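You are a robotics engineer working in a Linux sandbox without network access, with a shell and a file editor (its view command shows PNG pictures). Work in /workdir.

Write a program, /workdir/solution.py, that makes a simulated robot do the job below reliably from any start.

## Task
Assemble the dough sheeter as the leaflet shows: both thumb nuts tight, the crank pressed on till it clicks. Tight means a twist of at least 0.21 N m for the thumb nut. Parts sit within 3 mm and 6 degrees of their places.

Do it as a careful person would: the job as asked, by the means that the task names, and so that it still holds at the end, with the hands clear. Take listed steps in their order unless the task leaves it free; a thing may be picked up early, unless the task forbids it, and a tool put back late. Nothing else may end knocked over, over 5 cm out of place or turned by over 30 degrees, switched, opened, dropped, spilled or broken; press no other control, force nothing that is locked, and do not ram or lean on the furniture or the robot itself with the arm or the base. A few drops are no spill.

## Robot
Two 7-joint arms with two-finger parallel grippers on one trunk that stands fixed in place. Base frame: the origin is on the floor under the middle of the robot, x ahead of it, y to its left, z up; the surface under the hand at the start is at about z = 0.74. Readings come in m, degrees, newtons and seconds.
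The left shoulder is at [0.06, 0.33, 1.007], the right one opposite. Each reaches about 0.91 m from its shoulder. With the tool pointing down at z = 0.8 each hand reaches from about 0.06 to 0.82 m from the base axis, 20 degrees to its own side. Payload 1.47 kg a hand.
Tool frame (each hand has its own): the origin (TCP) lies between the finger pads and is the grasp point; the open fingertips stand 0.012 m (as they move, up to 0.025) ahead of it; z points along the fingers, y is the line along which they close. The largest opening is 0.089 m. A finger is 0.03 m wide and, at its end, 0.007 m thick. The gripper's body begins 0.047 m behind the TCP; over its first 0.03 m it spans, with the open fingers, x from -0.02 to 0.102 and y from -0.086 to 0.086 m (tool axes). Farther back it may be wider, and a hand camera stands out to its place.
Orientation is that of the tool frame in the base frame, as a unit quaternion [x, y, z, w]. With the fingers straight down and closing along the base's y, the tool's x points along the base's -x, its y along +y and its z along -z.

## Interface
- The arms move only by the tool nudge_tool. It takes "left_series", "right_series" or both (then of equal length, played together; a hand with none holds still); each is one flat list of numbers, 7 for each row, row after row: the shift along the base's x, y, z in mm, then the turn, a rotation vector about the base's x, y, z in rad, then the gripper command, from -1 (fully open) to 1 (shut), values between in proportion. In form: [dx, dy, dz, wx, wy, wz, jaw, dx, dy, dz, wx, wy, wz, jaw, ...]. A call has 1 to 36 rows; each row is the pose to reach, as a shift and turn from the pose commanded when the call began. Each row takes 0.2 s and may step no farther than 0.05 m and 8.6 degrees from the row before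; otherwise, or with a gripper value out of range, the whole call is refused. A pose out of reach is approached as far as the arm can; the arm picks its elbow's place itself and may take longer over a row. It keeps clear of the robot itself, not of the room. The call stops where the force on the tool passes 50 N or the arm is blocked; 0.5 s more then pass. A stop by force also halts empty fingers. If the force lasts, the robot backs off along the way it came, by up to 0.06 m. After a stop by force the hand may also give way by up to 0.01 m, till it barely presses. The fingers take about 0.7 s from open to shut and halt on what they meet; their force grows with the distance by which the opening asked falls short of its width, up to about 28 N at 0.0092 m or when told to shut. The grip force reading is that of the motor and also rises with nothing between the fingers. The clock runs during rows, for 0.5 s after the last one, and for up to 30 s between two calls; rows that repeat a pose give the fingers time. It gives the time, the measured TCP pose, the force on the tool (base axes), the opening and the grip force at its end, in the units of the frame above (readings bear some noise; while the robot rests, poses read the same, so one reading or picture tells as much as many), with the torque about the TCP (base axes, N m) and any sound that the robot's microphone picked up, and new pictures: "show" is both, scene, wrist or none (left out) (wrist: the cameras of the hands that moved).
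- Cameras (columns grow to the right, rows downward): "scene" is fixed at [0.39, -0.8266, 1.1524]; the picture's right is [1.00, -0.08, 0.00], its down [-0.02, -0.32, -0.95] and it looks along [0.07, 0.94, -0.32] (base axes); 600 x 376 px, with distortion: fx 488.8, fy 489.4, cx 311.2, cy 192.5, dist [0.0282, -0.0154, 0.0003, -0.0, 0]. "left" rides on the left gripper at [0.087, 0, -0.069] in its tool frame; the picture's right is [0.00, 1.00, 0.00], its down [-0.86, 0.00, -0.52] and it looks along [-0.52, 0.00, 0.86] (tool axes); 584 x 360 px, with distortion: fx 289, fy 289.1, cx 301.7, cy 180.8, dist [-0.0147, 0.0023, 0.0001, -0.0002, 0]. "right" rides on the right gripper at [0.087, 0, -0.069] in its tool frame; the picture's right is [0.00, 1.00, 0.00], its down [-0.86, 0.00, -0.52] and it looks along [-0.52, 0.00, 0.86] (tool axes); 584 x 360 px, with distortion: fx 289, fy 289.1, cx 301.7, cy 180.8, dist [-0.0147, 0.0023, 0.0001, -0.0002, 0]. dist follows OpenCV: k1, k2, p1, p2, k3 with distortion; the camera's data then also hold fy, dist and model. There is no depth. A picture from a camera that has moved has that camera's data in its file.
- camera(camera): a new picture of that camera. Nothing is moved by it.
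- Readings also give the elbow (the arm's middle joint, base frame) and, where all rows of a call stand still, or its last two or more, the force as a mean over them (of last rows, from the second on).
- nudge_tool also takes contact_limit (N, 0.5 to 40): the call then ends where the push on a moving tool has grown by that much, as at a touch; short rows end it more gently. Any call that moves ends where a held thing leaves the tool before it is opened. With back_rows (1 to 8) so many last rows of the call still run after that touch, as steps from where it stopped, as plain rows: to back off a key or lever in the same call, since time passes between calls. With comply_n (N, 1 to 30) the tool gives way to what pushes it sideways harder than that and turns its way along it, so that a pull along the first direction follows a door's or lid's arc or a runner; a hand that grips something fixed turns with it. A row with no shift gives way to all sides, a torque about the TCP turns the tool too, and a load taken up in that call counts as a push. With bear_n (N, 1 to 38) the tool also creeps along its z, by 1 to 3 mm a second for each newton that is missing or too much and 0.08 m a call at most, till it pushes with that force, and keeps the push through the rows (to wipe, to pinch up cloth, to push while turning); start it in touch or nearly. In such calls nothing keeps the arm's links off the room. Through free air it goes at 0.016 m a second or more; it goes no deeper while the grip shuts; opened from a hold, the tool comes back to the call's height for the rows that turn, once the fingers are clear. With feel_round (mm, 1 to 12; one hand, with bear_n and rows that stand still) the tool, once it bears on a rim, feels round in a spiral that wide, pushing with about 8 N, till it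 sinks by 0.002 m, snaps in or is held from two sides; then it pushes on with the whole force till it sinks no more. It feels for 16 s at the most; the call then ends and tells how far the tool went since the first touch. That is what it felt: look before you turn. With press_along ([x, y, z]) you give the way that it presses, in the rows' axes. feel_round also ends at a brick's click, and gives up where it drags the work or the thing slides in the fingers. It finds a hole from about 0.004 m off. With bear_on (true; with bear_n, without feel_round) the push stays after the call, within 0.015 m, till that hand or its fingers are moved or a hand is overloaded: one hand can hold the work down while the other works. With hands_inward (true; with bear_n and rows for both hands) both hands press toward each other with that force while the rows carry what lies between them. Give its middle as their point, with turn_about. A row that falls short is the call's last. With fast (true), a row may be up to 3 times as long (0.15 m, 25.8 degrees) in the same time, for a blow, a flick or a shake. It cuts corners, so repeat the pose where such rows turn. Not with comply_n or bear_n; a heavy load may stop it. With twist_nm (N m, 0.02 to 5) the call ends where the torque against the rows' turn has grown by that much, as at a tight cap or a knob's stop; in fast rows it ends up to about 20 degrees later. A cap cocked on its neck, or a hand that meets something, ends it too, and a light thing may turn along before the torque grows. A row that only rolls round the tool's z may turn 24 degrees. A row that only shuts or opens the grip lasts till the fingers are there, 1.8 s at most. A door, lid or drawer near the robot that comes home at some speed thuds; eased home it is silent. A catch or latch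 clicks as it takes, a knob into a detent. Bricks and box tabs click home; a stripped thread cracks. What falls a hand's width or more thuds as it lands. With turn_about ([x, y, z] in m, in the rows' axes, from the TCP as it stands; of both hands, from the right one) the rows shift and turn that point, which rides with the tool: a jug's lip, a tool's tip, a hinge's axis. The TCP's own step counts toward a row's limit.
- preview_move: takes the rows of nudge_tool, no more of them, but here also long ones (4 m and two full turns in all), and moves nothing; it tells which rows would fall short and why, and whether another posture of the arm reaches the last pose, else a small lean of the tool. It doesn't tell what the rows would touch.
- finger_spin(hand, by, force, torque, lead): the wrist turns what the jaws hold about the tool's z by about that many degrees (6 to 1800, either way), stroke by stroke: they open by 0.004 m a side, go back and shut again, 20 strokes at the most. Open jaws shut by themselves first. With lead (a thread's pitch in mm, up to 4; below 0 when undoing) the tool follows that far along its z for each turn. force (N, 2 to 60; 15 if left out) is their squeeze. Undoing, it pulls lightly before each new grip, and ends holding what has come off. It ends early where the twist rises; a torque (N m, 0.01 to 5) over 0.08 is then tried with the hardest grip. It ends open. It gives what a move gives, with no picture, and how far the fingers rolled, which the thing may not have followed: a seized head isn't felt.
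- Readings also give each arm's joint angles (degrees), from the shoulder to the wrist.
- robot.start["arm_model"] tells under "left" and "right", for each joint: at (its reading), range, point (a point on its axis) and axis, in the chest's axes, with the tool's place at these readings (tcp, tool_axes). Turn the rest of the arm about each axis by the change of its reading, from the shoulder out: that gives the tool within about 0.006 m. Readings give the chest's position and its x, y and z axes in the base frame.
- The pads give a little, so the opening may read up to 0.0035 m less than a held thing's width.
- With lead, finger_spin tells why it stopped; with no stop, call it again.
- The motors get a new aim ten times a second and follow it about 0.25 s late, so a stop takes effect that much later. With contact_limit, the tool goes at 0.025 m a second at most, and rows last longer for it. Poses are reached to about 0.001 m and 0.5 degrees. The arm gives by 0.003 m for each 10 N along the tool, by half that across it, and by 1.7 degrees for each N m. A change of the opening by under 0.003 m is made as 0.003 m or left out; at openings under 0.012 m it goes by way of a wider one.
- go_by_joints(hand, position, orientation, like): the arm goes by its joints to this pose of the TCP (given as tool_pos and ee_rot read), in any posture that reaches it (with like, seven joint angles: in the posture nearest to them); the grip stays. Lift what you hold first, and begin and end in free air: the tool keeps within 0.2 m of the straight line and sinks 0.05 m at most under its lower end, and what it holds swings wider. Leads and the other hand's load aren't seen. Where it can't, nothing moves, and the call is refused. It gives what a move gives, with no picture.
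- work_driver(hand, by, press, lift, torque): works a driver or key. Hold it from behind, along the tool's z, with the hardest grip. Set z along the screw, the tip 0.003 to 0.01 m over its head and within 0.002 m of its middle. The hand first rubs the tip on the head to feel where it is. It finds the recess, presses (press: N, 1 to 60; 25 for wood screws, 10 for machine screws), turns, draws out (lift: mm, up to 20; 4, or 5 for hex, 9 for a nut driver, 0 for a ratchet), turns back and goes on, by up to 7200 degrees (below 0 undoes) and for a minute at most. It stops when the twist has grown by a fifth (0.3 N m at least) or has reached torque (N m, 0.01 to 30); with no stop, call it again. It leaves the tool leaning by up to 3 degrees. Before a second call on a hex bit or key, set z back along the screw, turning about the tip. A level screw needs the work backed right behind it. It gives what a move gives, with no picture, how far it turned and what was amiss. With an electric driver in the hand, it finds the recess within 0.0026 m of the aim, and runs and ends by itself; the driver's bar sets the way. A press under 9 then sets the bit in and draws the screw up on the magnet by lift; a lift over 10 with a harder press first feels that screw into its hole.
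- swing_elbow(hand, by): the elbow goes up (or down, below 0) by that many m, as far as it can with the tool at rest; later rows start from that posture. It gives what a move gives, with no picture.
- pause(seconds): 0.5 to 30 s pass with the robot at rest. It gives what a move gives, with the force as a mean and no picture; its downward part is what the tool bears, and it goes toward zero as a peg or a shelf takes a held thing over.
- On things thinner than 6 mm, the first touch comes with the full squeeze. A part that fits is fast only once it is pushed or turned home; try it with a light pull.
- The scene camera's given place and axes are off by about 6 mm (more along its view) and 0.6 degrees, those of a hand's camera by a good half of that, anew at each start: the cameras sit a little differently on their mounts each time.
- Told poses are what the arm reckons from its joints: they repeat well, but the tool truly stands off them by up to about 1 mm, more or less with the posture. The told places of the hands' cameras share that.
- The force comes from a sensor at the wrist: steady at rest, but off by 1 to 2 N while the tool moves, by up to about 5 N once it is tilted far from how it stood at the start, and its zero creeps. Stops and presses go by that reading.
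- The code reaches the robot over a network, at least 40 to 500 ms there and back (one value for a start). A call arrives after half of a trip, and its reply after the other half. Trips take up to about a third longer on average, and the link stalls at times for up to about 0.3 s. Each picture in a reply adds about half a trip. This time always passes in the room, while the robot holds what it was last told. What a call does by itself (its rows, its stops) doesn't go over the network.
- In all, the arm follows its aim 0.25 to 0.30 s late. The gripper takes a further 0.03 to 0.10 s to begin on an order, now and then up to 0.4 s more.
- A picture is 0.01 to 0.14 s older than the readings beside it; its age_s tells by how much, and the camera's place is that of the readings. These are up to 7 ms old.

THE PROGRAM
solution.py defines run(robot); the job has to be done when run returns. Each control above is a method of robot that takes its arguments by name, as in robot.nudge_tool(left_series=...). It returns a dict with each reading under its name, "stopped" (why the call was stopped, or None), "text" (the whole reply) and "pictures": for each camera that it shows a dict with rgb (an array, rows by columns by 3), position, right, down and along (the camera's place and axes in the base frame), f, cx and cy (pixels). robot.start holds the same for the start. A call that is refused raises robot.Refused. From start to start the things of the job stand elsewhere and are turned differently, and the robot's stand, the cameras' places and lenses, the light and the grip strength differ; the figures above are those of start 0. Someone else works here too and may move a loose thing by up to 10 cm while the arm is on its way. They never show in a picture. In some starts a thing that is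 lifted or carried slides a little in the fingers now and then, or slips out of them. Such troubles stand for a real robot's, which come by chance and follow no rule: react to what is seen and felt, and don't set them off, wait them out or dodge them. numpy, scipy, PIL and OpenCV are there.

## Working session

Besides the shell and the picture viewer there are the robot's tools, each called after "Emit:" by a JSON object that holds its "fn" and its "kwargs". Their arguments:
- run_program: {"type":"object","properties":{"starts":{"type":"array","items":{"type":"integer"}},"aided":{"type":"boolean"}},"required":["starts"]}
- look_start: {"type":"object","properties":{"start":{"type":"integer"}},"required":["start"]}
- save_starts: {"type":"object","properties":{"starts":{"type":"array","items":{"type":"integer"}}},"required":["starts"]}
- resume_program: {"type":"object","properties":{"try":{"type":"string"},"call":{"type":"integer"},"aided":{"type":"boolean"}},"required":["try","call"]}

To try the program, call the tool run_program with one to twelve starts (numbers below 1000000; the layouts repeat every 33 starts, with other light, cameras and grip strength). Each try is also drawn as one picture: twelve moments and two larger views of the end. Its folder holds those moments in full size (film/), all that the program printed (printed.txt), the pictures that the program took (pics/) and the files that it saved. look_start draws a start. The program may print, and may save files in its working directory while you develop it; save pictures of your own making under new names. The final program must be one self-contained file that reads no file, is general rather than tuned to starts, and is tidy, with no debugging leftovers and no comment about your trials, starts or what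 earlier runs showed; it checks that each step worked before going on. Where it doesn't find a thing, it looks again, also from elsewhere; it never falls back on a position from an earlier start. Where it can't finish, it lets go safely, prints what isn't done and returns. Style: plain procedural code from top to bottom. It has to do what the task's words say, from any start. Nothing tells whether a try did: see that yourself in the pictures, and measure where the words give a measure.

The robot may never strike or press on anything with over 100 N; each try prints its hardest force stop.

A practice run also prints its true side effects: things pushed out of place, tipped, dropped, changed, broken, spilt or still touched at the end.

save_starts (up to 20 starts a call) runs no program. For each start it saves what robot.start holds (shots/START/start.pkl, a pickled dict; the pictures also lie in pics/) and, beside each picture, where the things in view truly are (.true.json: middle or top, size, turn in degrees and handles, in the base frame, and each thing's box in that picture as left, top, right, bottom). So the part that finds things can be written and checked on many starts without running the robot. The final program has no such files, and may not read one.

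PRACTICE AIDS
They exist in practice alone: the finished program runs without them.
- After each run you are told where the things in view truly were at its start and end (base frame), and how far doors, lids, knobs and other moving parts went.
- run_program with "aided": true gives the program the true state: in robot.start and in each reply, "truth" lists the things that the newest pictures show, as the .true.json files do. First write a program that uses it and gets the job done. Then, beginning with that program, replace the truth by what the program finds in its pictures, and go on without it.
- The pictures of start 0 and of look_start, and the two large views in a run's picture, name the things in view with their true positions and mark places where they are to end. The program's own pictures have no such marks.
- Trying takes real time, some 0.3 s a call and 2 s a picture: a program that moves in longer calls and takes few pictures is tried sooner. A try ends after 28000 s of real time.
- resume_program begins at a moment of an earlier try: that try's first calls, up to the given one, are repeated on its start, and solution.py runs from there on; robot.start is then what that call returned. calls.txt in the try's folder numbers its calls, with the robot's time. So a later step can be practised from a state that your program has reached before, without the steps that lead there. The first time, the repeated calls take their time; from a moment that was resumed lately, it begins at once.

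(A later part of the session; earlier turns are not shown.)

```bash
cd /workdir/runs; show(){ awk -v a=$2 -v b=$3 '$1>=a && $1<=b' 023_start$1/log.txt | grep -v "refind frame" | cut -c1-${4:-210}; }; echo 94; show 94 452 464 330;  show 94 660 700 260; grep ELBOW 023_start{75,76,88,89}/log.txt | awk '{printf "%s %s %s; ", $1,$2,$NF}'
```

```text
94
 456  838   falls_short right [-0.8 -35.3 -19.6 126.1 -11.2 87.8 -16.7] <-253.5 174.8 37.5|-156 -1 -90> right hand would fall short: row 25, 26, 27, 28, 29, 30 (row 25: the arm would meet the other arm; short by 0.016 m and 0.0 degrees; another posture of the arm reaches the last pose)
 458  841   by_joints right <-146.2 -459.9 347.3|174 -45 0> -> None
 458  841   straighten right -> None
 460  850   travel right <-253.5 174.8 37.5|-156 -1 -90> -> False
 460  850  =pick_up False
 460  850  inspect: thumb nut<-190.1 -97.4 -0.8|-11 -22 45>s0.61
 661 1542   search flour duster<-99.2 219.3 18.7|-24 88 24>s0.59 True err[1.0 0.2 1.7]t89
 661 1542   refind flour duster (657, 661) [0.6 -0.6 2.1 -0.3 0.4 0.4] 0.52 err[1.0 0.2 1.7]t89
 661 1542  =inspect True
 661 1542  plan flour duster<-99.2 219.3 18.7|-24 88 24>s0.59 <0.0 0.0 160.0|0 0 0> -> (left c4.8 grip(w37 c0.3 tip[-2.1 0.0 -6.8] z[-0.5 0.0 -0.9]) tool<-87.0 226.4 28.7|31 -117 18> spot=None)
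 661 1542  pick_up: left flour duster<-99.2 219.3 18.7|-24 88 24>s0.59 <-99.2 219.3 18.7|-110 -30 -110> grip(w37 c0.3 tip[-2.1 0.0 -6.8] z[-0.5 0.0 -0.9])
 665 1555   refind flour duster (665) [0.8 0.8 -2.9 -0.7 -0.5 -0.1] 0.54 err[1.8 1.0 -1.2]t89
 668 1561   jaws left 0 -> 36.30 F [0.4 2.2 0.6]
 669 1562  =pick_up True
 669 1562  put_in: left <0.0 0.0 160.0|0 0 0>
 669 1562   choose_goal left <0.0 0.0 160.0|0 0 0> -> (<0.0 -0.0 160.0|-0 0 90>, 0.00)
 671 1564   >>  stopped in row 3 (left hand): the held thing left the tool left at [-86.9 226.5 97.0] F [0.2 2.0 0.7] w 0.00
 671 1564   travel left <0.0 10.7 221.0|110 110 -30> -> False
 671 1564   line_up left <0.0 0.0 160.0|0 0 0> -> None
 671 1564  =put_in False
 671 1564  inspect: flour duster<-98.1 219.7 18.5|-110 -31 -111>s0.00
 678 1574   search flour duster<-82.9 225.6 18.4|-107 -8 -94>s0.63 False err[1.3 0.5 1.3]t89
 678 1574   refind flour duster (674, 678) [7.3 1.1 -0.6 -0.7 2.1 1.8] 0.23 err[-6.6 -4.3 0.9]t89
 678 1574  =inspect True
 678 1574  plan flour duster<-82.9 225.6 18.4|-107 -8 -94>s0.63 <0.0 0.0 160.0|0 0 0> -> (left c4.8 grip(w37 c0.3 tip[-2.1 0.0 -6.8] z[-0.5 0.0 -0.9]) tool<-70.8 233.1 28.1|33 -115 19> spot=None)
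 678 1574  pick_up: left flour duster<-82.9 225.6 18.4|-107 -8 -94>s0.63 <-82.9 225.6 18.4|-110 -32 -108> grip(w37 c0.3 tip[-2.1 0.0 -6.8] z[-0.5 0.0 -0.9])
 683 1591   refind flour duster (683) [0.6 0.9 -1.4 -0.1 -1.2 -0.2] 0.45 err[1.9 1.4 -0.1]t89
 686 1597   jaws left 0 -> 36.00 F [0.2 2.2 0.8]
 687 1599  =pick_up True
 687 1599  put_in: left <0.0 0.0 160.0|0 0 0>
 687 1599   choose_goal left <0.0 0.0 160.0|0 0 0> -> (<0.0 -0.0 160.0|-0 0 90>, 0.00)
 693 1611   refind flour duster (693) [-0.1 -0.5 0.2 -0.3 0.1 -0.0] 0.52 err[1.1 0.1 1.8]t1
 693 1611   refind top bridge (693) [0.7 0.8 -0.3 -0.0 0.0 0.1] 0.48 err[0.8 2.1 0.3]t0
 695 1614   refind flour duster (695) [-0.0 0.1 -0.0 0.1 0.0 -0.0] 0.57 err[1.1 0.3 1.3]t1
 695 1614   refind top bridge (695) [0.3 -0.4 -0.3 -0.0 -0.0 0.1] 0.45 err[0.8 1.3 0.3]t0
 695 1614   line_up left <0.0 0.0 160.0|0 0 0> -> (<0.4 10.0 173.8|110 111 -29>, 0.00)
 697 1619   >>  TOUCH left at [1.0 9.7 175.3] F [-0.7 1.8 0.7] w 36.00
 697 1619  =put_in True
 697 1619  release: left
 698 1620   jaws left 45.00 -> 45.30 F [-0.7 1.8 0.6]
 700 1623  =release None
 700 1623  make_fast: flour duster<0.9 -0.5 161.3|-0 0 90>s0.00 <0.0 0.0 160.0|0 0 0>
023_start75/log.txt: 263 150.34; 023_start75/log.txt: 264 150.34; 023_start75/log.txt: 265 150.34; 023_start75/log.txt: 266 148.04; 023_start75/log.txt: 270 143.14; 023_start76/log.txt: 590 123.24; 023_start76/log.txt: 591 136.34; 023_start88/log.txt: 114 147.56; 023_start88/log.txt: 115 147.56; 023_start88/log.txt: 117 143.46; 023_start88/log.txt: 118 143.46; 023_start88/log.txt: 120 143.46; 023_start88/log.txt: 121 143.46; 023_start88/log.txt: 122 143.46; 023_start88/log.txt: 123 143.46; 023_start88/log.txt: 125 144.56; 023_start88/log.txt: 127 144.57; 023_start88/log.txt: 129 144.63; 023_start88/log.txt: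 130 144.63; 023_start88/log.txt: 131 144.63; 023_start88/log.txt: 132 144.63; 023_start88/log.txt: 133 144.63; 023_start88/log.txt: 135 144.63; 023_start88/log.txt: 136 144.63; 023_start88/log.txt: 139 144.65; 023_start89/log.txt: 394 148.02; 
```

```bash
cd /workdir/runs; for f in 0{1,2}*/log.txt; do awk -v f=$f '/pick_up: /{p=$5" "$6; pp=$0} /=pick_up True/{t=$2} /left the tool|thud/{s=$0; sub(/.*(left|right) at/,"",s); print f, $1, $2, "since", $2-t, substr(p,1,30), substr(s,1,30)}' $f; done; echo; awk '$1>=583 && $1<=594' 023_start76/log.txt | cut -c1-200; sed -n '583,594p' 023_start76/calls.txt
```

```text
011_start48/log.txt open right since 0  open right pos [475.5  31.8 97
012_start48/log.txt open right since 0  open right pos [480.6  22.  95
017_start66/log.txt 213 379 since 89 bottom bearing<-0.5  [21.4 -87.9 141.1] F [0.1 0.4
017_start66/log.txt 224 402 since 112 bottom bearing<-0.5  [-5.6 -84.4 168.4] F [0.3 0.2
017_start67/log.txt 349 624 since 13 steel roller<89.4  [89.4 289.6 101.2] F [-0.2 0.
017_start67/log.txt 428 752 since 3 steel roller<90.1  [34.7 113.4 194.1] F [-0.5 0.
018_start69/log.txt 343 718 since 5 top bearing<-38.7  [4.8 86.2 190.6] F [-0.3 1.2 
018_start69/log.txt 493 1037 since 3 feed plate<-123.7  [-69.1 -286.9 113.4] F [0.2 0
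018_start69/log.txt 507 1061 since 27 feed plate<-85.2  [-118.4 -377.2 105.1] F [0.2 
018_start71/log.txt 290 489 since 1 steel roller<89.0  [68.2 215.0 146.4] F [0.0 0.0
018_start73/log.txt 158 306 since 12 bottom bearing<-194.0  [-179.2 41.2 168.5] F [2.4 -0
023_start87/log.txt 455 889 since 9 thumb nut<173.2  [-7.2 269.2 101.4] F [-0.9 -0
023_start94/log.txt 671 1564 since 2 flour duster<-99.2  [-86.9 226.5 97.0] F [0.2 2.0

 587 1214   search thumb nut<-39.4 280.4 13.3|-89 14 14>s0.54 False err[-0.5 0.6 -0.4]t90
 587 1214   refind thumb nut (583, 587) [0.4 0.2 -2.6 0.3 0.3 -0.3] 0.50 err[-0.5 0.6 -0.4]t90
 587 1214  =inspect True
 587 1214  plan thumb nut<-39.4 280.4 13.3|-89 14 14>s0.54 <-20.5 -85.0 146.2|0 0 0> -> (left c4.6 grip(w27 c0.2 tip[-3.5 0.0 -8.9] z[0.5 0.0 -0.9]) tool<-39.3 292.9 29.2|91 -91 52> spot=None)
 587 1214  pick_up: left thumb nut<-39.4 280.4 13.3|-89 14 14>s0.54 <-39.4 280.4 13.3|-69 69 69> grip(w27 c0.2 tip[-3.5 0.0 -8.9] z[0.5 0.0 -0.9])
 590 1225   ELBOW 123.24
 591 1226   ELBOW 136.34
 592 1229   by_joints left <-38.6 320.0 158.8|128 -53 21> -> None
583 1207.9 s camera
584 1208.3 s preview_move
585 1211.2 s nudge_tool
586 1213.5 s nudge_tool
587 1213.7 s camera
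588 1218.8 s preview_move
589 1222.7 s nudge_tool
590 1225.1 s nudge_tool
591 1226.2 s nudge_tool
592 1229.4 s go_by_joints
593 1230.5 s nudge_tool
594 1233.1 s nudge_tool
```

```bash
cd /workdir/dev; mkdir -p v23; cp {geo,parts,arm,fit,room,see,plan,find,job,dbg}.py v23/; grep -n "^def \|^[A-Za-z_, ]* = " geo.py see.py fit.py | cut -c1-150; sed -n '/^def depth_outside/,/^$/p' geo.py; sed -n '128,170p' parts.py
```

```text
geo.py:13:X, Y, Z = np.eye(3)
geo.py:16:def pose(place=(0, 0, 0), turn=np.eye(3)):
geo.py:17:    T = np.eye(4)
geo.py:22:def rot(axis, degrees):
geo.py:26:def unit(v):
geo.py:27:    v = np.asarray(v, float)
geo.py:31:def inverse(T):
geo.py:35:def apply(T, points):
geo.py:39:def apply_each(poses, points):
geo.py:44:def shifted(T, by):
geo.py:48:def rotvec(turn):
geo.py:52:def twisted(T, twist):
geo.py:57:def twist_between(A, B):
geo.py:61:def apart(A, B):
geo.py:63:    twist = twist_between(A, B)
geo.py:67:def swing(a, b):
geo.py:69:    a, b = unit(a), unit(b)
geo.py:70:    axis = np.cross(a, b)
geo.py:72:        axis = np.cross(a, X if abs(a[0]) < 0.9 else Y)
geo.py:80:def box(xs, ys, zs):
geo.py:84:def circle(radius, z, at=(0, 0), sides=32):
geo.py:85:    a = (np.arange(sides) + 0.5) * 2 * np.pi / sides
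geo.py:89:def lathe(profile, at=(0, 0), sides=32):
geo.py:93:def rectangle(half_x, half_y, z, at=(0, 0)):
geo.py:97:def along_line(a, b, step):
geo.py:98:    count = max(1, round(np.linalg.norm(b - a) / step))
geo.py:102:def skin(pieces, step):
geo.py:104:    points = []
geo.py:107:            a, b, c = min(((a, b, c), (b, c, a), (c, a, b)), key=lambda t: np.linalg.norm(t[1] - t[2]))
geo.py:109:                p, q = a + share * (b - a), a + share * (c - a)
geo.py:111:    points = np.vstack([*pieces, *points])
geo.py:112:    first = np.unique(np.round(points / step), axis=0, return_index=True)[1]
geo.py:116:def depth_outside(shape, points):
geo.py:118:    heights = points @ shape["planes"][:, :3].T + shape["planes"][:, 3]
geo.py:122:def make_shape(pieces, marks=(), step=2.0):
geo.py:124:    planes, starts, edges = [], [], []
geo.py:126:        hull = ConvexHull(piece)
geo.py:131:                n, m = hull.equations[i, :3], hull.equations[j, :3]
geo.py:133:                    a, b = piece[np.delete(hull.simplices[i], k)]
geo.py:135:    shape = {"planes": np.array(planes), "starts": np.array(starts)}
geo.py:136:    edges = np.array(edges)
geo.py:137:    point, way, n = edges[:, 0], edges[:, 1], edges[:, 2]
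geo.py:138:    angles = (np.arange(36) + 0.5) * np.pi / 18
geo.py:139:    filled = np.mean([depth_outside(shape, point + 0.2 * (np.cos(a) * n + np.sin(a) * np.cross(way, n))) < 1e-4
geo.py:141:    rounded = (edges[:, 2] * edges[:, 3]).sum(axis=1) > 0.92
geo.py:142:    keep = np.where(rounded, filled < 0.52, (abs(filled - 0.5) > 0.1) & (filled < 0.9))
geo.py:143:    twins = cKDTree(point).query_pairs(0.05, output_type="ndarray")
geo.py:145:    edges, rounded = edges[keep], rounded[keep]
geo.py:147:        rim = [(p, unit(b - a), normal, normal) for a, b in zip(outline, np.roll(outline, 1, axis=0))
geo.py:149:        edges, rounded = np.concatenate([edges, rim]), np.r_[rounded, np.zeros(len(rim), bool)]
geo.py:150:    corners = np.vstack(pieces)
geo.py:151:    corners = corners[ConvexHull(corners).vertices]
geo.py:157:def ray_hits(shape, eye, points):
geo.py:159:    planes, starts = shape["planes"].astype(np.float32), shape["starts"]
geo.py:160:    at_eye = (planes[:, :3] @ eye + planes[:, 3] + 0.08).astype(np.float32)
geo.py:161:    fall = (eye - points).astype(np.float32) @ planes[:, :3].T
geo.py:162:    share = at_eye / np.where(abs(fall) < 1e-6, np.float32(1e-6), fall)
geo.py:163:    enter = np.maximum.reduceat(np.where(fall > -1e-6, share, -np.inf), starts, axis=1)
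geo.py:164:    leave = np.minimum.reduceat(np.where(fall > -1e-6, np.inf, share), starts, axis=1)
geo.py:168:def hidden(eye, points, bodies):
geo.py:170:    covered = np.zeros(len(points), bool)
geo.py:171:    ways = unit(points - eye)
geo.py:173:        centre = T[:3, 3] - eye
geo.py:174:        near = ~covered & (centre @ centre - (ways @ centre) ** 2 < shape["radius"] ** 2)
geo.py:176:            back = inverse(T)
geo.py:185:def make_view(picture):
geo.py:187:    K = np.array([[picture["f"], 0, picture["cx"]], [0, picture.get("fy", picture["f"]), picture["cy"]], [0, 0, 1]])
geo.py:188:    height, width = picture["rgb"].shape[:2]
geo.py:189:    maps = cv2.initUndistortRectifyMap(K, np.array(picture.get("dist", np.zeros(5)), float), None, K,
geo.py:191:    image = cv2.remap(picture["rgb"].astype(np.float32), *maps, cv2.INTER_CUBIC, borderMode=cv2.BORDER_REPLICATE)
geo.py:192:    axes = Rotation.from_matrix(np.c_[picture["right"], picture["down"], picture["along"]]).as_matrix()
geo.py:197:def project(view, points):
geo.py:198:    local = (points - view["eye"][:3, 3]) @ view["eye"][:3, :3]
geo.py:199:    depth = np.maximum(local[..., 2], 1e-3)
geo.py:203:def rays(view, pixels):
geo.py:204:    flat = (np.asarray(pixels, float) - view["K"][:2, 2]) / view["K"].diagonal()[:2]
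geo.py:208:def on_level(view, pixels, z):
geo.py:209:    ways, eye = rays(view, pixels), view["eye"][:3, 3]
geo.py:213:def in_picture(view, pixels, rim=4):
geo.py:214:    size = np.array(view["image"].shape[1::-1])
geo.py:218:def sample(image, pixels):
geo.py:219:    pixels = pixels.astype(np.float32)
geo.py:223:def seen_edges(view, shape, T, others=()):
geo.py:225:    eye, edges = view["eye"][:3, 3], shape["edges"]
geo.py:226:    to_eye = apply(inverse(T), eye) - edges[:, 0]
geo.py:227:    facing = np.einsum("nk,nfk->nf", to_eye, edges[:, 2:]) > 0
geo.py:228:    points = apply(T, edges[:, 0])
geo.py:229:    pixels, depth = project(view, points)
geo.py:230:    good = np.where(shape["rounded"], facing[:, 0] != facing[:, 1], True) & in_picture(view, pixels) & (depth > 20)
geo.py:232:    index = np.flatnonzero(good)
geo.py:233:    index = index[~hidden(eye, points[index], [(shape, T), *others])]
geo.py:235:        column, row = pixels[index].round().astype(int).T
geo.py:236:        index = index[~view["covered"][row, column]]
geo.py:240:def edge_offsets(view, shape, T, index, reach):
geo.py:242:    points = apply(T, shape["edges"][index, 0])
geo.py:243:    pixels, depth = project(view, points)
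geo.py:244:    tangent = unit(project(view, points + 0.1 * shape["edges"][index, 1] @ T[:3, :3].T)[0] - pixels)
geo.py:245:    normal = tangent[:, ::-1] * (-1, 1)
geo.py:246:    steps = np.arange(-np.ceil(reach) - 1.5, np.ceil(reach) + 1.6, 0.5)
geo.py:247:    line = pixels[:, None] + steps[:, None] * normal[:, None]
geo.py:248:    profile = sum(sample(view["image"], line + side * tangent[:, None]) for side in (-1, 0, 1)) / 3
geo.py:249:    slope = np.linalg.norm(profile[:, 2:] - profile[:, :-2], axis=2)
geo.py:250:    noise = 1.5 + 0.035 * profile[:, 1:-1].mean(axis=2)
geo.py:251:    strength = (slope ** 2 / (slope ** 2 + (2 * noise) ** 2))[:, 1:-1]
geo.py:252:    peak = (slope[:, 1:-1] >= slope[:, 2:]) & (slope[:, 1:-1] > slope[:, :-2])
geo.py:253:    merit = peak * strength * np.exp(-(steps[2:-2] / reach) ** 2)
geo.py:254:    best, each = merit.argmax(axis=1), np.arange(len(index))
geo.py:255:    before, top, after = (slope[each, best + k] for k in range(3))
geo.py:256:    offset = steps[best + 2] + 0.25 * (after - before) / np.maximum(2 * top - before - after, 1e-6) * peak[each, best]
geo.py:257:    scaled = normal * view["K"].diagonal()[:2]
geo.py:258:    flat = (pixels - view["K"][:2, 2]) / view["K"].diagonal()[:2]
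geo.py:259:    gain = np.c_[scaled, -(scaled * flat).sum(axis=1)] / depth[:, None] @ view["eye"][:3, :3].T
see.py:8:COLOUR_AXES = np.array([[-0.52, -0.33, 0.85], [-0.85, 1.37, -0.52], [0, 1, 0]], np.float32).T
see.py:9:COLOURS = {
see.py:27:TABLE_FRONT, SAMPLES = -228.0, (64, 200)
see.py:28:DIRECTIONS = np.array([(np.sqrt(1 - z * z) * np.cos(2.39996 * k), np.sqrt(1 - z * z) * np.sin(2.39996 * k), z)
see.py:30:chance = np.random.default_rng(0)
see.py:33:def read_colours(view):
see.py:35:    features = np.log(view["image"] + 4) @ COLOUR_AXES
see.py:36:    wood, some = world.get(("wood", view["hand"]), np.array([-0.41, 0.02, 4.9])), features[::3, ::3].reshape(-1, 3)
see.py:38:        near = (np.hypot(some[:, 0] - wood[0], 2.5 * (some[:, 1] - wood[1])) < radius) & (some[:, 2] > 4.2)
see.py:39:        wood = np.median(some[near], axis=0) if near.sum() > 800 else wood
see.py:41:    features = cv2.split(features - wood.astype(np.float32))
see.py:48:def read_edges(view):
see.py:50:    gx, gy = (cv2.Sobel(view["image"], cv2.CV_32F, k, 1 - k, scale=0.125) for k in (1, 0))
see.py:51:    xx, yy, xy = (gx * gx).sum(axis=2), (gy * gy).sum(axis=2), (gx * gy).sum(axis=2)
see.py:52:    slope, angle = np.sqrt((xx + yy + np.hypot(xx - yy, 2 * xy)) / 2), np.arctan2(2 * xy, xx - yy) / 2
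see.py:53:    across, pixels = np.dstack([np.cos(angle), np.sin(angle)]), all_pixels(view)
see.py:54:    peak = (slope >= sample(slope, pixels + across)) & (slope >= sample(slope, pixels - across))
see.py:55:    strength = peak * slope ** 2 / (slope ** 2 + (2 + 0.03 * view["image"].mean(axis=2)) ** 2)
see.py:56:    layers = [strength * np.sin(angle - np.float32(k * np.pi / 8)) ** 6 for k in range(8)]
see.py:61:def all_pixels(view):
see.py:65:def paint_of(name, piece):
see.py:69:def scene(view, known, favour=3.0):
see.py:77:    pixels, likeness = all_pixels(view), view["likeness"]
see.py:78:    depth, expected = np.full(pixels.shape[:2], 3000, np.float32), np.zeros(pixels.shape[:2], np.float32)
see.py:80:        back = inverse(T)
see.py:81:        eye = apply(back, view["eye"][:3, 3])
see.py:83:            corners, z = project(view, apply(T, piece))
see.py:84:            low, high = (np.clip(v, 0, pixels.shape[1::-1]).astype(int)
see.py:86:            cells = np.s_[low[1]:high[1], low[0]:high[0]]
see.py:88:                ways = rays(view, pixels[cells]).reshape(-1, 3) @ T[:3, :3]
see.py:89:                hit = ray_hits({"planes": planes, "starts": [0]}, eye, eye + ways).reshape(depth[cells].shape)
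see.py:90:                nearer = hit < depth[cells]
see.py:93:    blind = view["covered"].copy()
see.py:96:    otherwise = (0.5 * (likeness["wood"] + likeness["green"]) + 0.03 * sum(likeness.values()) + 0.2
see.py:102:def evidence(seen, colour):
see.py:105:        odds = np.log((seen["likeness"][colour] + 0.01) / seen["otherwise"])
see.py:111:def templates(name, count):
see.py:113:    shape, colours, draw = SHAPES[name], sorted(set(PAINT[name])), np.random.default_rng(0)
see.py:114:    centre, edges, rows = middle_of(name), shape["edges"], []
see.py:116:        eye, side = centre + way * max(300, 2.5 * shape["radius"]), swing(Z, way)
see.py:117:        outline = (shape["corners"] - centre) @ side[:, :2]
see.py:118:        low, size = 1.1 * outline.min(axis=0), 1.1 * np.ptp(outline, axis=0)
see.py:119:        aims = centre + (low + size * (np.arange(4 * count)[:, None] * (0.7548777, 0.5698403) % 1)) @ side[:, :2].T
see.py:120:        shares = ray_hits(shape, eye, aims)
see.py:121:        hits = np.flatnonzero(np.isfinite(shares.min(axis=1)))
see.py:122:        faces = np.resize(hits, count)
see.py:123:        facing = np.einsum("nk,nfk->nf", eye - edges[:, 0], edges[:, 2:]) > 0
see.py:124:        index = np.flatnonzero(np.where(shape["rounded"], facing[:, 0] != facing[:, 1], True))
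see.py:125:        index = index[ray_hits(shape, eye, edges[index, 0]).min(axis=1) >= 1]
see.py:126:        worth = np.linalg.norm(np.cross(edges[index, 1], way), axis=1)
see.py:128:        rims = index[np.searchsorted(np.cumsum(worth), (np.arange(count) + draw.random()) / count * worth.sum())]
see.py:133:    points, paints, areas, lengths = (np.array(column) for column in zip(*rows))
see.py:137:def judge(name, poses, scenes, sharp=1, paint=1.0):
see.py:139:    count = SAMPLES[sharp]
see.py:140:    points, paints, areas, lengths, colours = templates(name, count)
see.py:141:    earned, possible = np.zeros(len(poses)), np.zeros(len(poses))
see.py:143:        local = (inverse(seen["eye"]) @ poses).astype(np.float32)
see.py:144:        way = -np.einsum("nij,ni->nj", local[:, :3, :3], local[:, :3, :3] @ middle_of(name) + local[:, :3, 3])
see.py:145:        k = (way.astype(np.float32) @ DIRECTIONS.T).argmax(axis=1)
see.py:146:        x, y, z = (local[:, :3, :3] @ points[k].transpose(0, 2, 1) + local[:, :3, 3:]).transpose(1, 0, 2)
see.py:148:        u, v = (a / np.maximum(z, 1) * K[i, i] + (K[i, 2] + 0.5) for i, a in enumerate((x, y)))
see.py:149:        faces, rims, tips = (np.s_[:, n * count:(n + 1) * count] for n in range(3))
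see.py:150:        turn = np.rint(np.arctan2(v[tips] - v[rims], u[tips] - u[rims]) * (8 / np.pi)).astype(np.int32) % 8
see.py:151:        u, v, z = (a[:, :2 * count] for a in (u, v, z))
see.py:152:        cell = np.clip(v, 0, height - 1).astype(np.int32) * width + np.clip(u, 0, width - 1).astype(np.int32)
see.py:153:        shown = (u > 2) & (u < width - 2) & (v > 2) & (v < height - 2) & (z < seen["depth"].ravel()[cell] + 5)
see.py:154:        colour = sum(evidence(seen, c).ravel()[cell[faces]] * (paints[k] == n) for n, c in enumerate(colours))
see.py:155:        line = seen["lines"][sharp].ravel()[turn * (width * height) + cell[rims]] / np.float32(255)
see.py:156:        nearness = np.sqrt(300 / np.maximum(z[:, 0], 100)) / count
see.py:157:        area, length = nearness * areas[k] * paint / 7, nearness * lengths[k]
see.py:164:def ground(points):
see.py:168:    x, y, _ = np.moveaxis(apply(inverse(world["frame"]), points), -1, 0)
see.py:173:def settled(name, poses, flat):
see.py:177:    corners = SHAPES[name]["corners"]
see.py:178:    corners = apply_each(poses, corners[::1 + len(corners) // 40])
see.py:179:    gap = (corners[..., 2] - ground(corners)).min(axis=1)
see.py:180:    poses = poses.copy()
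see.py:185:def jiggled(poses, centre, twists):
see.py:186:    turns = Rotation.from_rotvec(twists[:, 3:]).as_matrix() @ poses[:, :3, :3]
see.py:187:    moved = poses.copy()
see.py:193:def climb(name, poses, flat, scenes, stages):
see.py:195:    centre, size = middle_of(name), min(SHAPES[name]["radius"], 70)
see.py:197:        merit = judge(name, poses, scenes, sharp)[0]
see.py:198:        order = np.argsort(-merit * np.where(flat, 1.03, 1))
see.py:199:        order = order[np.argsort(np.where(flat[order], np.cumsum(flat[order]), np.cumsum(~flat[order])))][:count]
see.py:200:        poses, flat, merit = poses[order], flat[order], merit[order]
see.py:201:        tries = max(3, 240 // len(poses))
see.py:203:            level = np.repeat(flat, tries)
see.py:204:            twists = chance.normal(size=(len(level), 6)) * (chance.random((len(level), 6)) < 0.6) * step
see.py:207:            new = settled(name, jiggled(np.repeat(poses, tries, axis=0), centre, twists), level)
see.py:208:            gains = judge(name, new, scenes, sharp)[0].reshape(-1, tries)
see.py:209:            better = gains.max(axis=1) > merit
see.py:211:            merit = np.maximum(merit, gains.max(axis=1))
see.py:215:def guesses(name, seed, count):
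see.py:217:    rests = np.array([swing(down, -Z) for down in RESTS[name]])[chance.integers(len(RESTS[name]), size=count)]
see.py:218:    flat = (np.arange(count) % 2 == 0) | (name in ("frame", "leaflet"))
see.py:219:    lean = chance.normal(size=(count, 3)) * (~flat * chance.choice((0.02, 0.2, 0.5), count))[:, None]
see.py:220:    turns = (Rotation.from_rotvec(np.outer(chance.random(count) * 2 * np.pi, Z))
see.py:222:    key = SHAPES[name]["pieces"][-1].mean(axis=0) if name == "crank handle" else middle_of(name)
see.py:223:    poses = np.tile(np.eye(4), (count, 1, 1))
see.py:229:def polished(name, T, flat, scenes):
see.py:230:    belief = spread((3, 3, 1), (0.2, 0.2, 8)) if flat else spread(3, 6)
see.py:234:def search(name, seed, scenes, thorough=False):
see.py:236:    size = np.sqrt(SHAPES[name]["radius"] / 25)
see.py:237:    stages = [(240, 4 * size, 0), (160, 2.5, 0)] if thorough else [(90, 4 * size, 0)]
see.py:238:    poses, flat, merit = climb(name, *guesses(name, seed, 4000 if thorough else 1500), scenes,
see.py:240:    best = [np.where(flat == kind, merit, -1e6).argmax() for kind in np.unique(flat)]
see.py:241:    poses = np.array([poses[k] @ T for k in best for T in [np.eye(4), *LOOKALIKES.get(name, ())]])
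see.py:242:    flat = np.repeat(flat[best], len(poses) // len(best))
see.py:244:        poses, flat = np.concatenate([poses, poses[flat]]), np.r_[flat, ~flat[flat]]
see.py:245:    poses, flat, merit = climb(name, settled(name, poses, flat), flat, scenes,
see.py:247:    poses = np.array([polished(name, T, level, scenes) for T, level in zip(poses, flat)])
see.py:248:    earned, possible = judge(name, poses, scenes)
see.py:249:    k = (earned * np.where(flat, 1.04, 1)).argmax()
see.py:254:def seeds(name, scenes, middle, reach, heights):
see.py:256:    narrowest = min(np.ptp(SHAPES[name]["corners"], axis=0)[:2])
see.py:257:    size = {"crank handle": 16, "frame": 130, "leaflet": 130}.get(name, narrowest)
see.py:258:    colours = PAINT[name][-1:] if name == "crank handle" else set(PAINT[name])
see.py:259:    x, y = (np.arange(middle[k] - reach[k], middle[k] + reach[k], 4.0) for k in (0, 1))
see.py:260:    grid = np.stack(np.meshgrid(x, y, [0.0], indexing="ij"), axis=-1)[:, :, 0]
see.py:262:    layers = []
see.py:264:        total, count = np.zeros(grid.shape[:2], np.float32), np.zeros(grid.shape[:2], np.float32)
see.py:266:            pixels, depth = project(seen, grid + Z * height)
see.py:267:            shown = in_picture(seen, pixels) & (depth < sample(seen["depth"], pixels))
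see.py:268:            value = sample(np.max([evidence(seen, colour) for colour in colours], axis=0).astype(np.float32), pixels)
see.py:269:            total, count = total + shown * value, count + shown * abs(value)
see.py:271:    best, height = np.max(layers, axis=0), np.array(heights)[np.argmax(layers, axis=0)]
see.py:272:    peaks = (best > 0.05) & (best == cv2.dilate(best, np.ones((2 * int(size / 5) + 1,) * 2)))
see.py:276:def showing(scenes, point, most=4):
see.py:279:        pixels, depth = project(seen, point + box((-10, 10), (-10, 10), (0, 10))[None])
see.py:284:def overlap(a, b):
see.py:285:    shares = []
see.py:287:        points = apply(inverse(outer["pose"]) @ inner["pose"], SHAPES[inner["name"]]["edges"][:, 0])
see.py:292:def find(views, names, middle, reach, heights=(12, 25, 45)):
see.py:294:    names, found = list(names), []
see.py:296:        wanted = sorted({name for name in names if (SHAPES[name]["radius"] > 50) == big})
see.py:297:        scenes = [scene(view, bodies()) for view in views] if wanted else []
see.py:298:        finds = [search(name, seed, showing(scenes, seed)) for name in wanted
see.py:308:def doubt(name, T, poses):
see.py:310:    shift = apply_each(poses, middle_of(name)[None])[:, 0] - apply(T, middle_of(name))
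see.py:311:    turn = np.linalg.norm(poses[:, :3, :3] - T[:3, :3], axis=(1, 2))
see.py:315:def refind(name, T, scenes, wide, narrow, axes=np.eye(3)):
see.py:320:    turn, shape, known = np.kron(np.eye(2), axes), SHAPES[name], scenes[0]["known"]
see.py:321:    scale, belief = np.r_[wide[:3], np.radians(wide[3:])], turn @ spread(narrow[:3], narrow[3:]) @ turn.T
see.py:322:    starts = [T, fit(shape, T, scenes, (12, 10, 8, 6), belief / 4, known)[0]]
see.py:324:        poses, most = T[None], judge(name, T[None], scenes, 0, paint)[1] + 30
see.py:326:            twists = chance.normal(size=(count, 6)) * (chance.random((count, 6)) < 0.55) * scale * shrink @ turn.T
see.py:327:            parents = poses[chance.integers(len(poses), size=count)]
see.py:328:            poses = np.concatenate([poses, jiggled(parents, middle_of(name), twists)])
see.py:329:            poses = poses[np.argsort(doubt(name, T, poses) - judge(name, poses, scenes, sharp, paint)[0] / most)[:10]]
see.py:331:    fits = [fit(shape, start, scenes, (4, 3, 3, 2, 2, 1.5, 1.5), belief, known) for start in starts]
see.py:332:    poses, on_edges = (np.array(column) for column in zip(*fits))
see.py:333:    earned, possible = judge(name, poses, scenes, 1, 0.5)
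see.py:334:    shares = (earned / (possible.max() + 30) + on_edges) / 2
see.py:335:    k = (shares - doubt(name, T, poses)).argmax()
fit.py:8:def spread(mm, degrees):
fit.py:13:def edge_terms(view, shape, T, index, reach):
fit.py:14:    points, gain, offset, strength = edge_offsets(view, shape, T, index, reach)
fit.py:18:def fit(shape, T, views, reaches, belief, others=()):
fit.py:20:    start, share = T, 0.0
fit.py:23:            seen = [(view, index) for view in views if len(index := seen_edges(view, shape, T, others)) > 4]
fit.py:26:        H, b, found = belief.copy(), -belief @ twist_between(start, T), []
fit.py:28:            points, gain, offset, weight = edge_terms(view, shape, T, index, reach)
fit.py:29:            J = np.c_[gain, np.cross(points - T[:3, 3], gain)]
fit.py:30:            H, b = H + J.T @ (J * weight[:, None]) / reach, b + J.T @ (weight * offset) / reach
fit.py:32:        T, share = twisted(T, np.linalg.solve(H, b)), np.concatenate(found).mean()
fit.py:36:def calibrate(hand, views, sightings):
fit.py:38:    shape, count, start = SHAPES["frame"], len(views), sightings[0]
fit.py:39:    mount, frame = np.zeros(6), pose(start[:3, 3], swing(start[:3, 2], Z) @ start[:3, :3])
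fit.py:40:    slips = np.array([twist_between(view["told"], frame @ inverse(T) @ view["eye"])
fit.py:42:    beliefs = [spread((3, 3, 6), 0.5), spread(20, (0.1, 0.1, 5))] + [spread(0.4, 0.08)] * count
fit.py:43:    start = frame
fit.py:45:        H, b = np.zeros((12 + 6 * count,) * 2), np.zeros(12 + 6 * count)
fit.py:50:            points, gain, offset, weight = edge_terms(view, shape, frame, seen_edges(view, shape, frame), reach)
fit.py:51:            lever, axes = np.cross(points - view["eye"][:3, 3], gain), view["told"][:3, :3]
fit.py:52:            J = np.c_[-gain @ axes, -lever @ axes, gain, np.cross(points - frame[:3, 3], gain), -gain, -lever]
fit.py:53:            columns = np.r_[:12, 12 + 6 * k:18 + 6 * k]
fit.py:56:        step = np.linalg.solve(H, b)
fit.py:57:        mount, frame, slips = mount + step[:6], twisted(frame, step[6:12]), slips + step[12:].reshape(count, 6)
fit.py:64:def looking_at(target, turn, pitch, distance):
fit.py:66:    axes = rot(Z, turn) @ rot(Y, 31.2 - pitch) @ DOWN
def depth_outside(shape, points):
    """How far points (in the shape's axes) lie outside it; negative inside."""
    heights = points @ shape["planes"][:, :3].T + shape["planes"][:, 3]
    return np.maximum.reduceat(heights, shape["starts"], axis=1).min(axis=1)

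DOWN = np.diag([-1.0, 1.0, -1.0])


def fingertip(opening):
    """How far the fingertips stand ahead of the TCP."""
    return 55 * np.sqrt(1 - (0.6448 - (OPEN - opening) / 110) ** 2) - 30


def finger_pieces(opening):
    y, knuckle, tip, pieces = opening / 2, 54 + 0.38 * opening, fingertip(opening), []
    for side in (-1, 1):
        pieces.append(box((-PAD_HALF, PAD_HALF), (y * side, (y + 7) * side), (tip - PAD_LENGTH, tip)))
        pieces.append(box((-9, 9), ((y + 6) * side, (y + 13) * side), (tip - 40, tip - 10)))
        pieces.append(np.array([(x, b * side, c) for x in (-14, 14) for b, c in (
            (y + 2, tip - 38), (y + 17, tip - 38), (y + 17, tip - 50), (28, -72), (13, -72))]))
        pieces.append(np.array([(x, b * side, c) for x in (-8, 8) for b, c in (
            (y + 15, tip - 39), (knuckle, tip - 62), (knuckle, tip - 80), (40, -88), (y + 10, tip - 50))]))
    return pieces


BODY_PIECES = [
    np.vstack([rectangle(22, 45, -47), rectangle(33, 50, -90), rectangle(38, 48, -155)]),
    box((-58, -30), (-17, 17), (-120, -82)),
    np.array([(x, y, z) for y in (-13, 13) for x, z in ((98, -65), (112, -85), (90, -99), (72, -78))]),
    np.array([(x, y, z) for y in (-6, 6) for x, z in ((80, -84), (86, -95), (35, -114), (35, -128))]),
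    lathe([(42, -155), (52, -170), (55, -295)], sides=10),
]


@functools.cache
def finger_points(opening):
    pieces = finger_pieces(opening)
    return np.vstack([skin(pieces[0::4], 3.5), skin([p for k, p in enumerate(pieces) if k % 4], 6.0)])


BODY_POINTS = np.vstack([skin(BODY_PIECES[:-1], 9.0), skin(BODY_PIECES[-1:], 18.0)])
# The room that the wrist may take up, on whichever side of the hand it lies.
WRIST_POINTS = skin([lathe([(125, -205), (125, -290)], sides=12)], 25.0)
HAND_OUTLINE = np.vstack([*finger_pieces(OPEN), *BODY_PIECES])
HAND_OUTLINE = HAND_OUTLINE[ConvexHull(HAND_OUTLINE).vertices]
```

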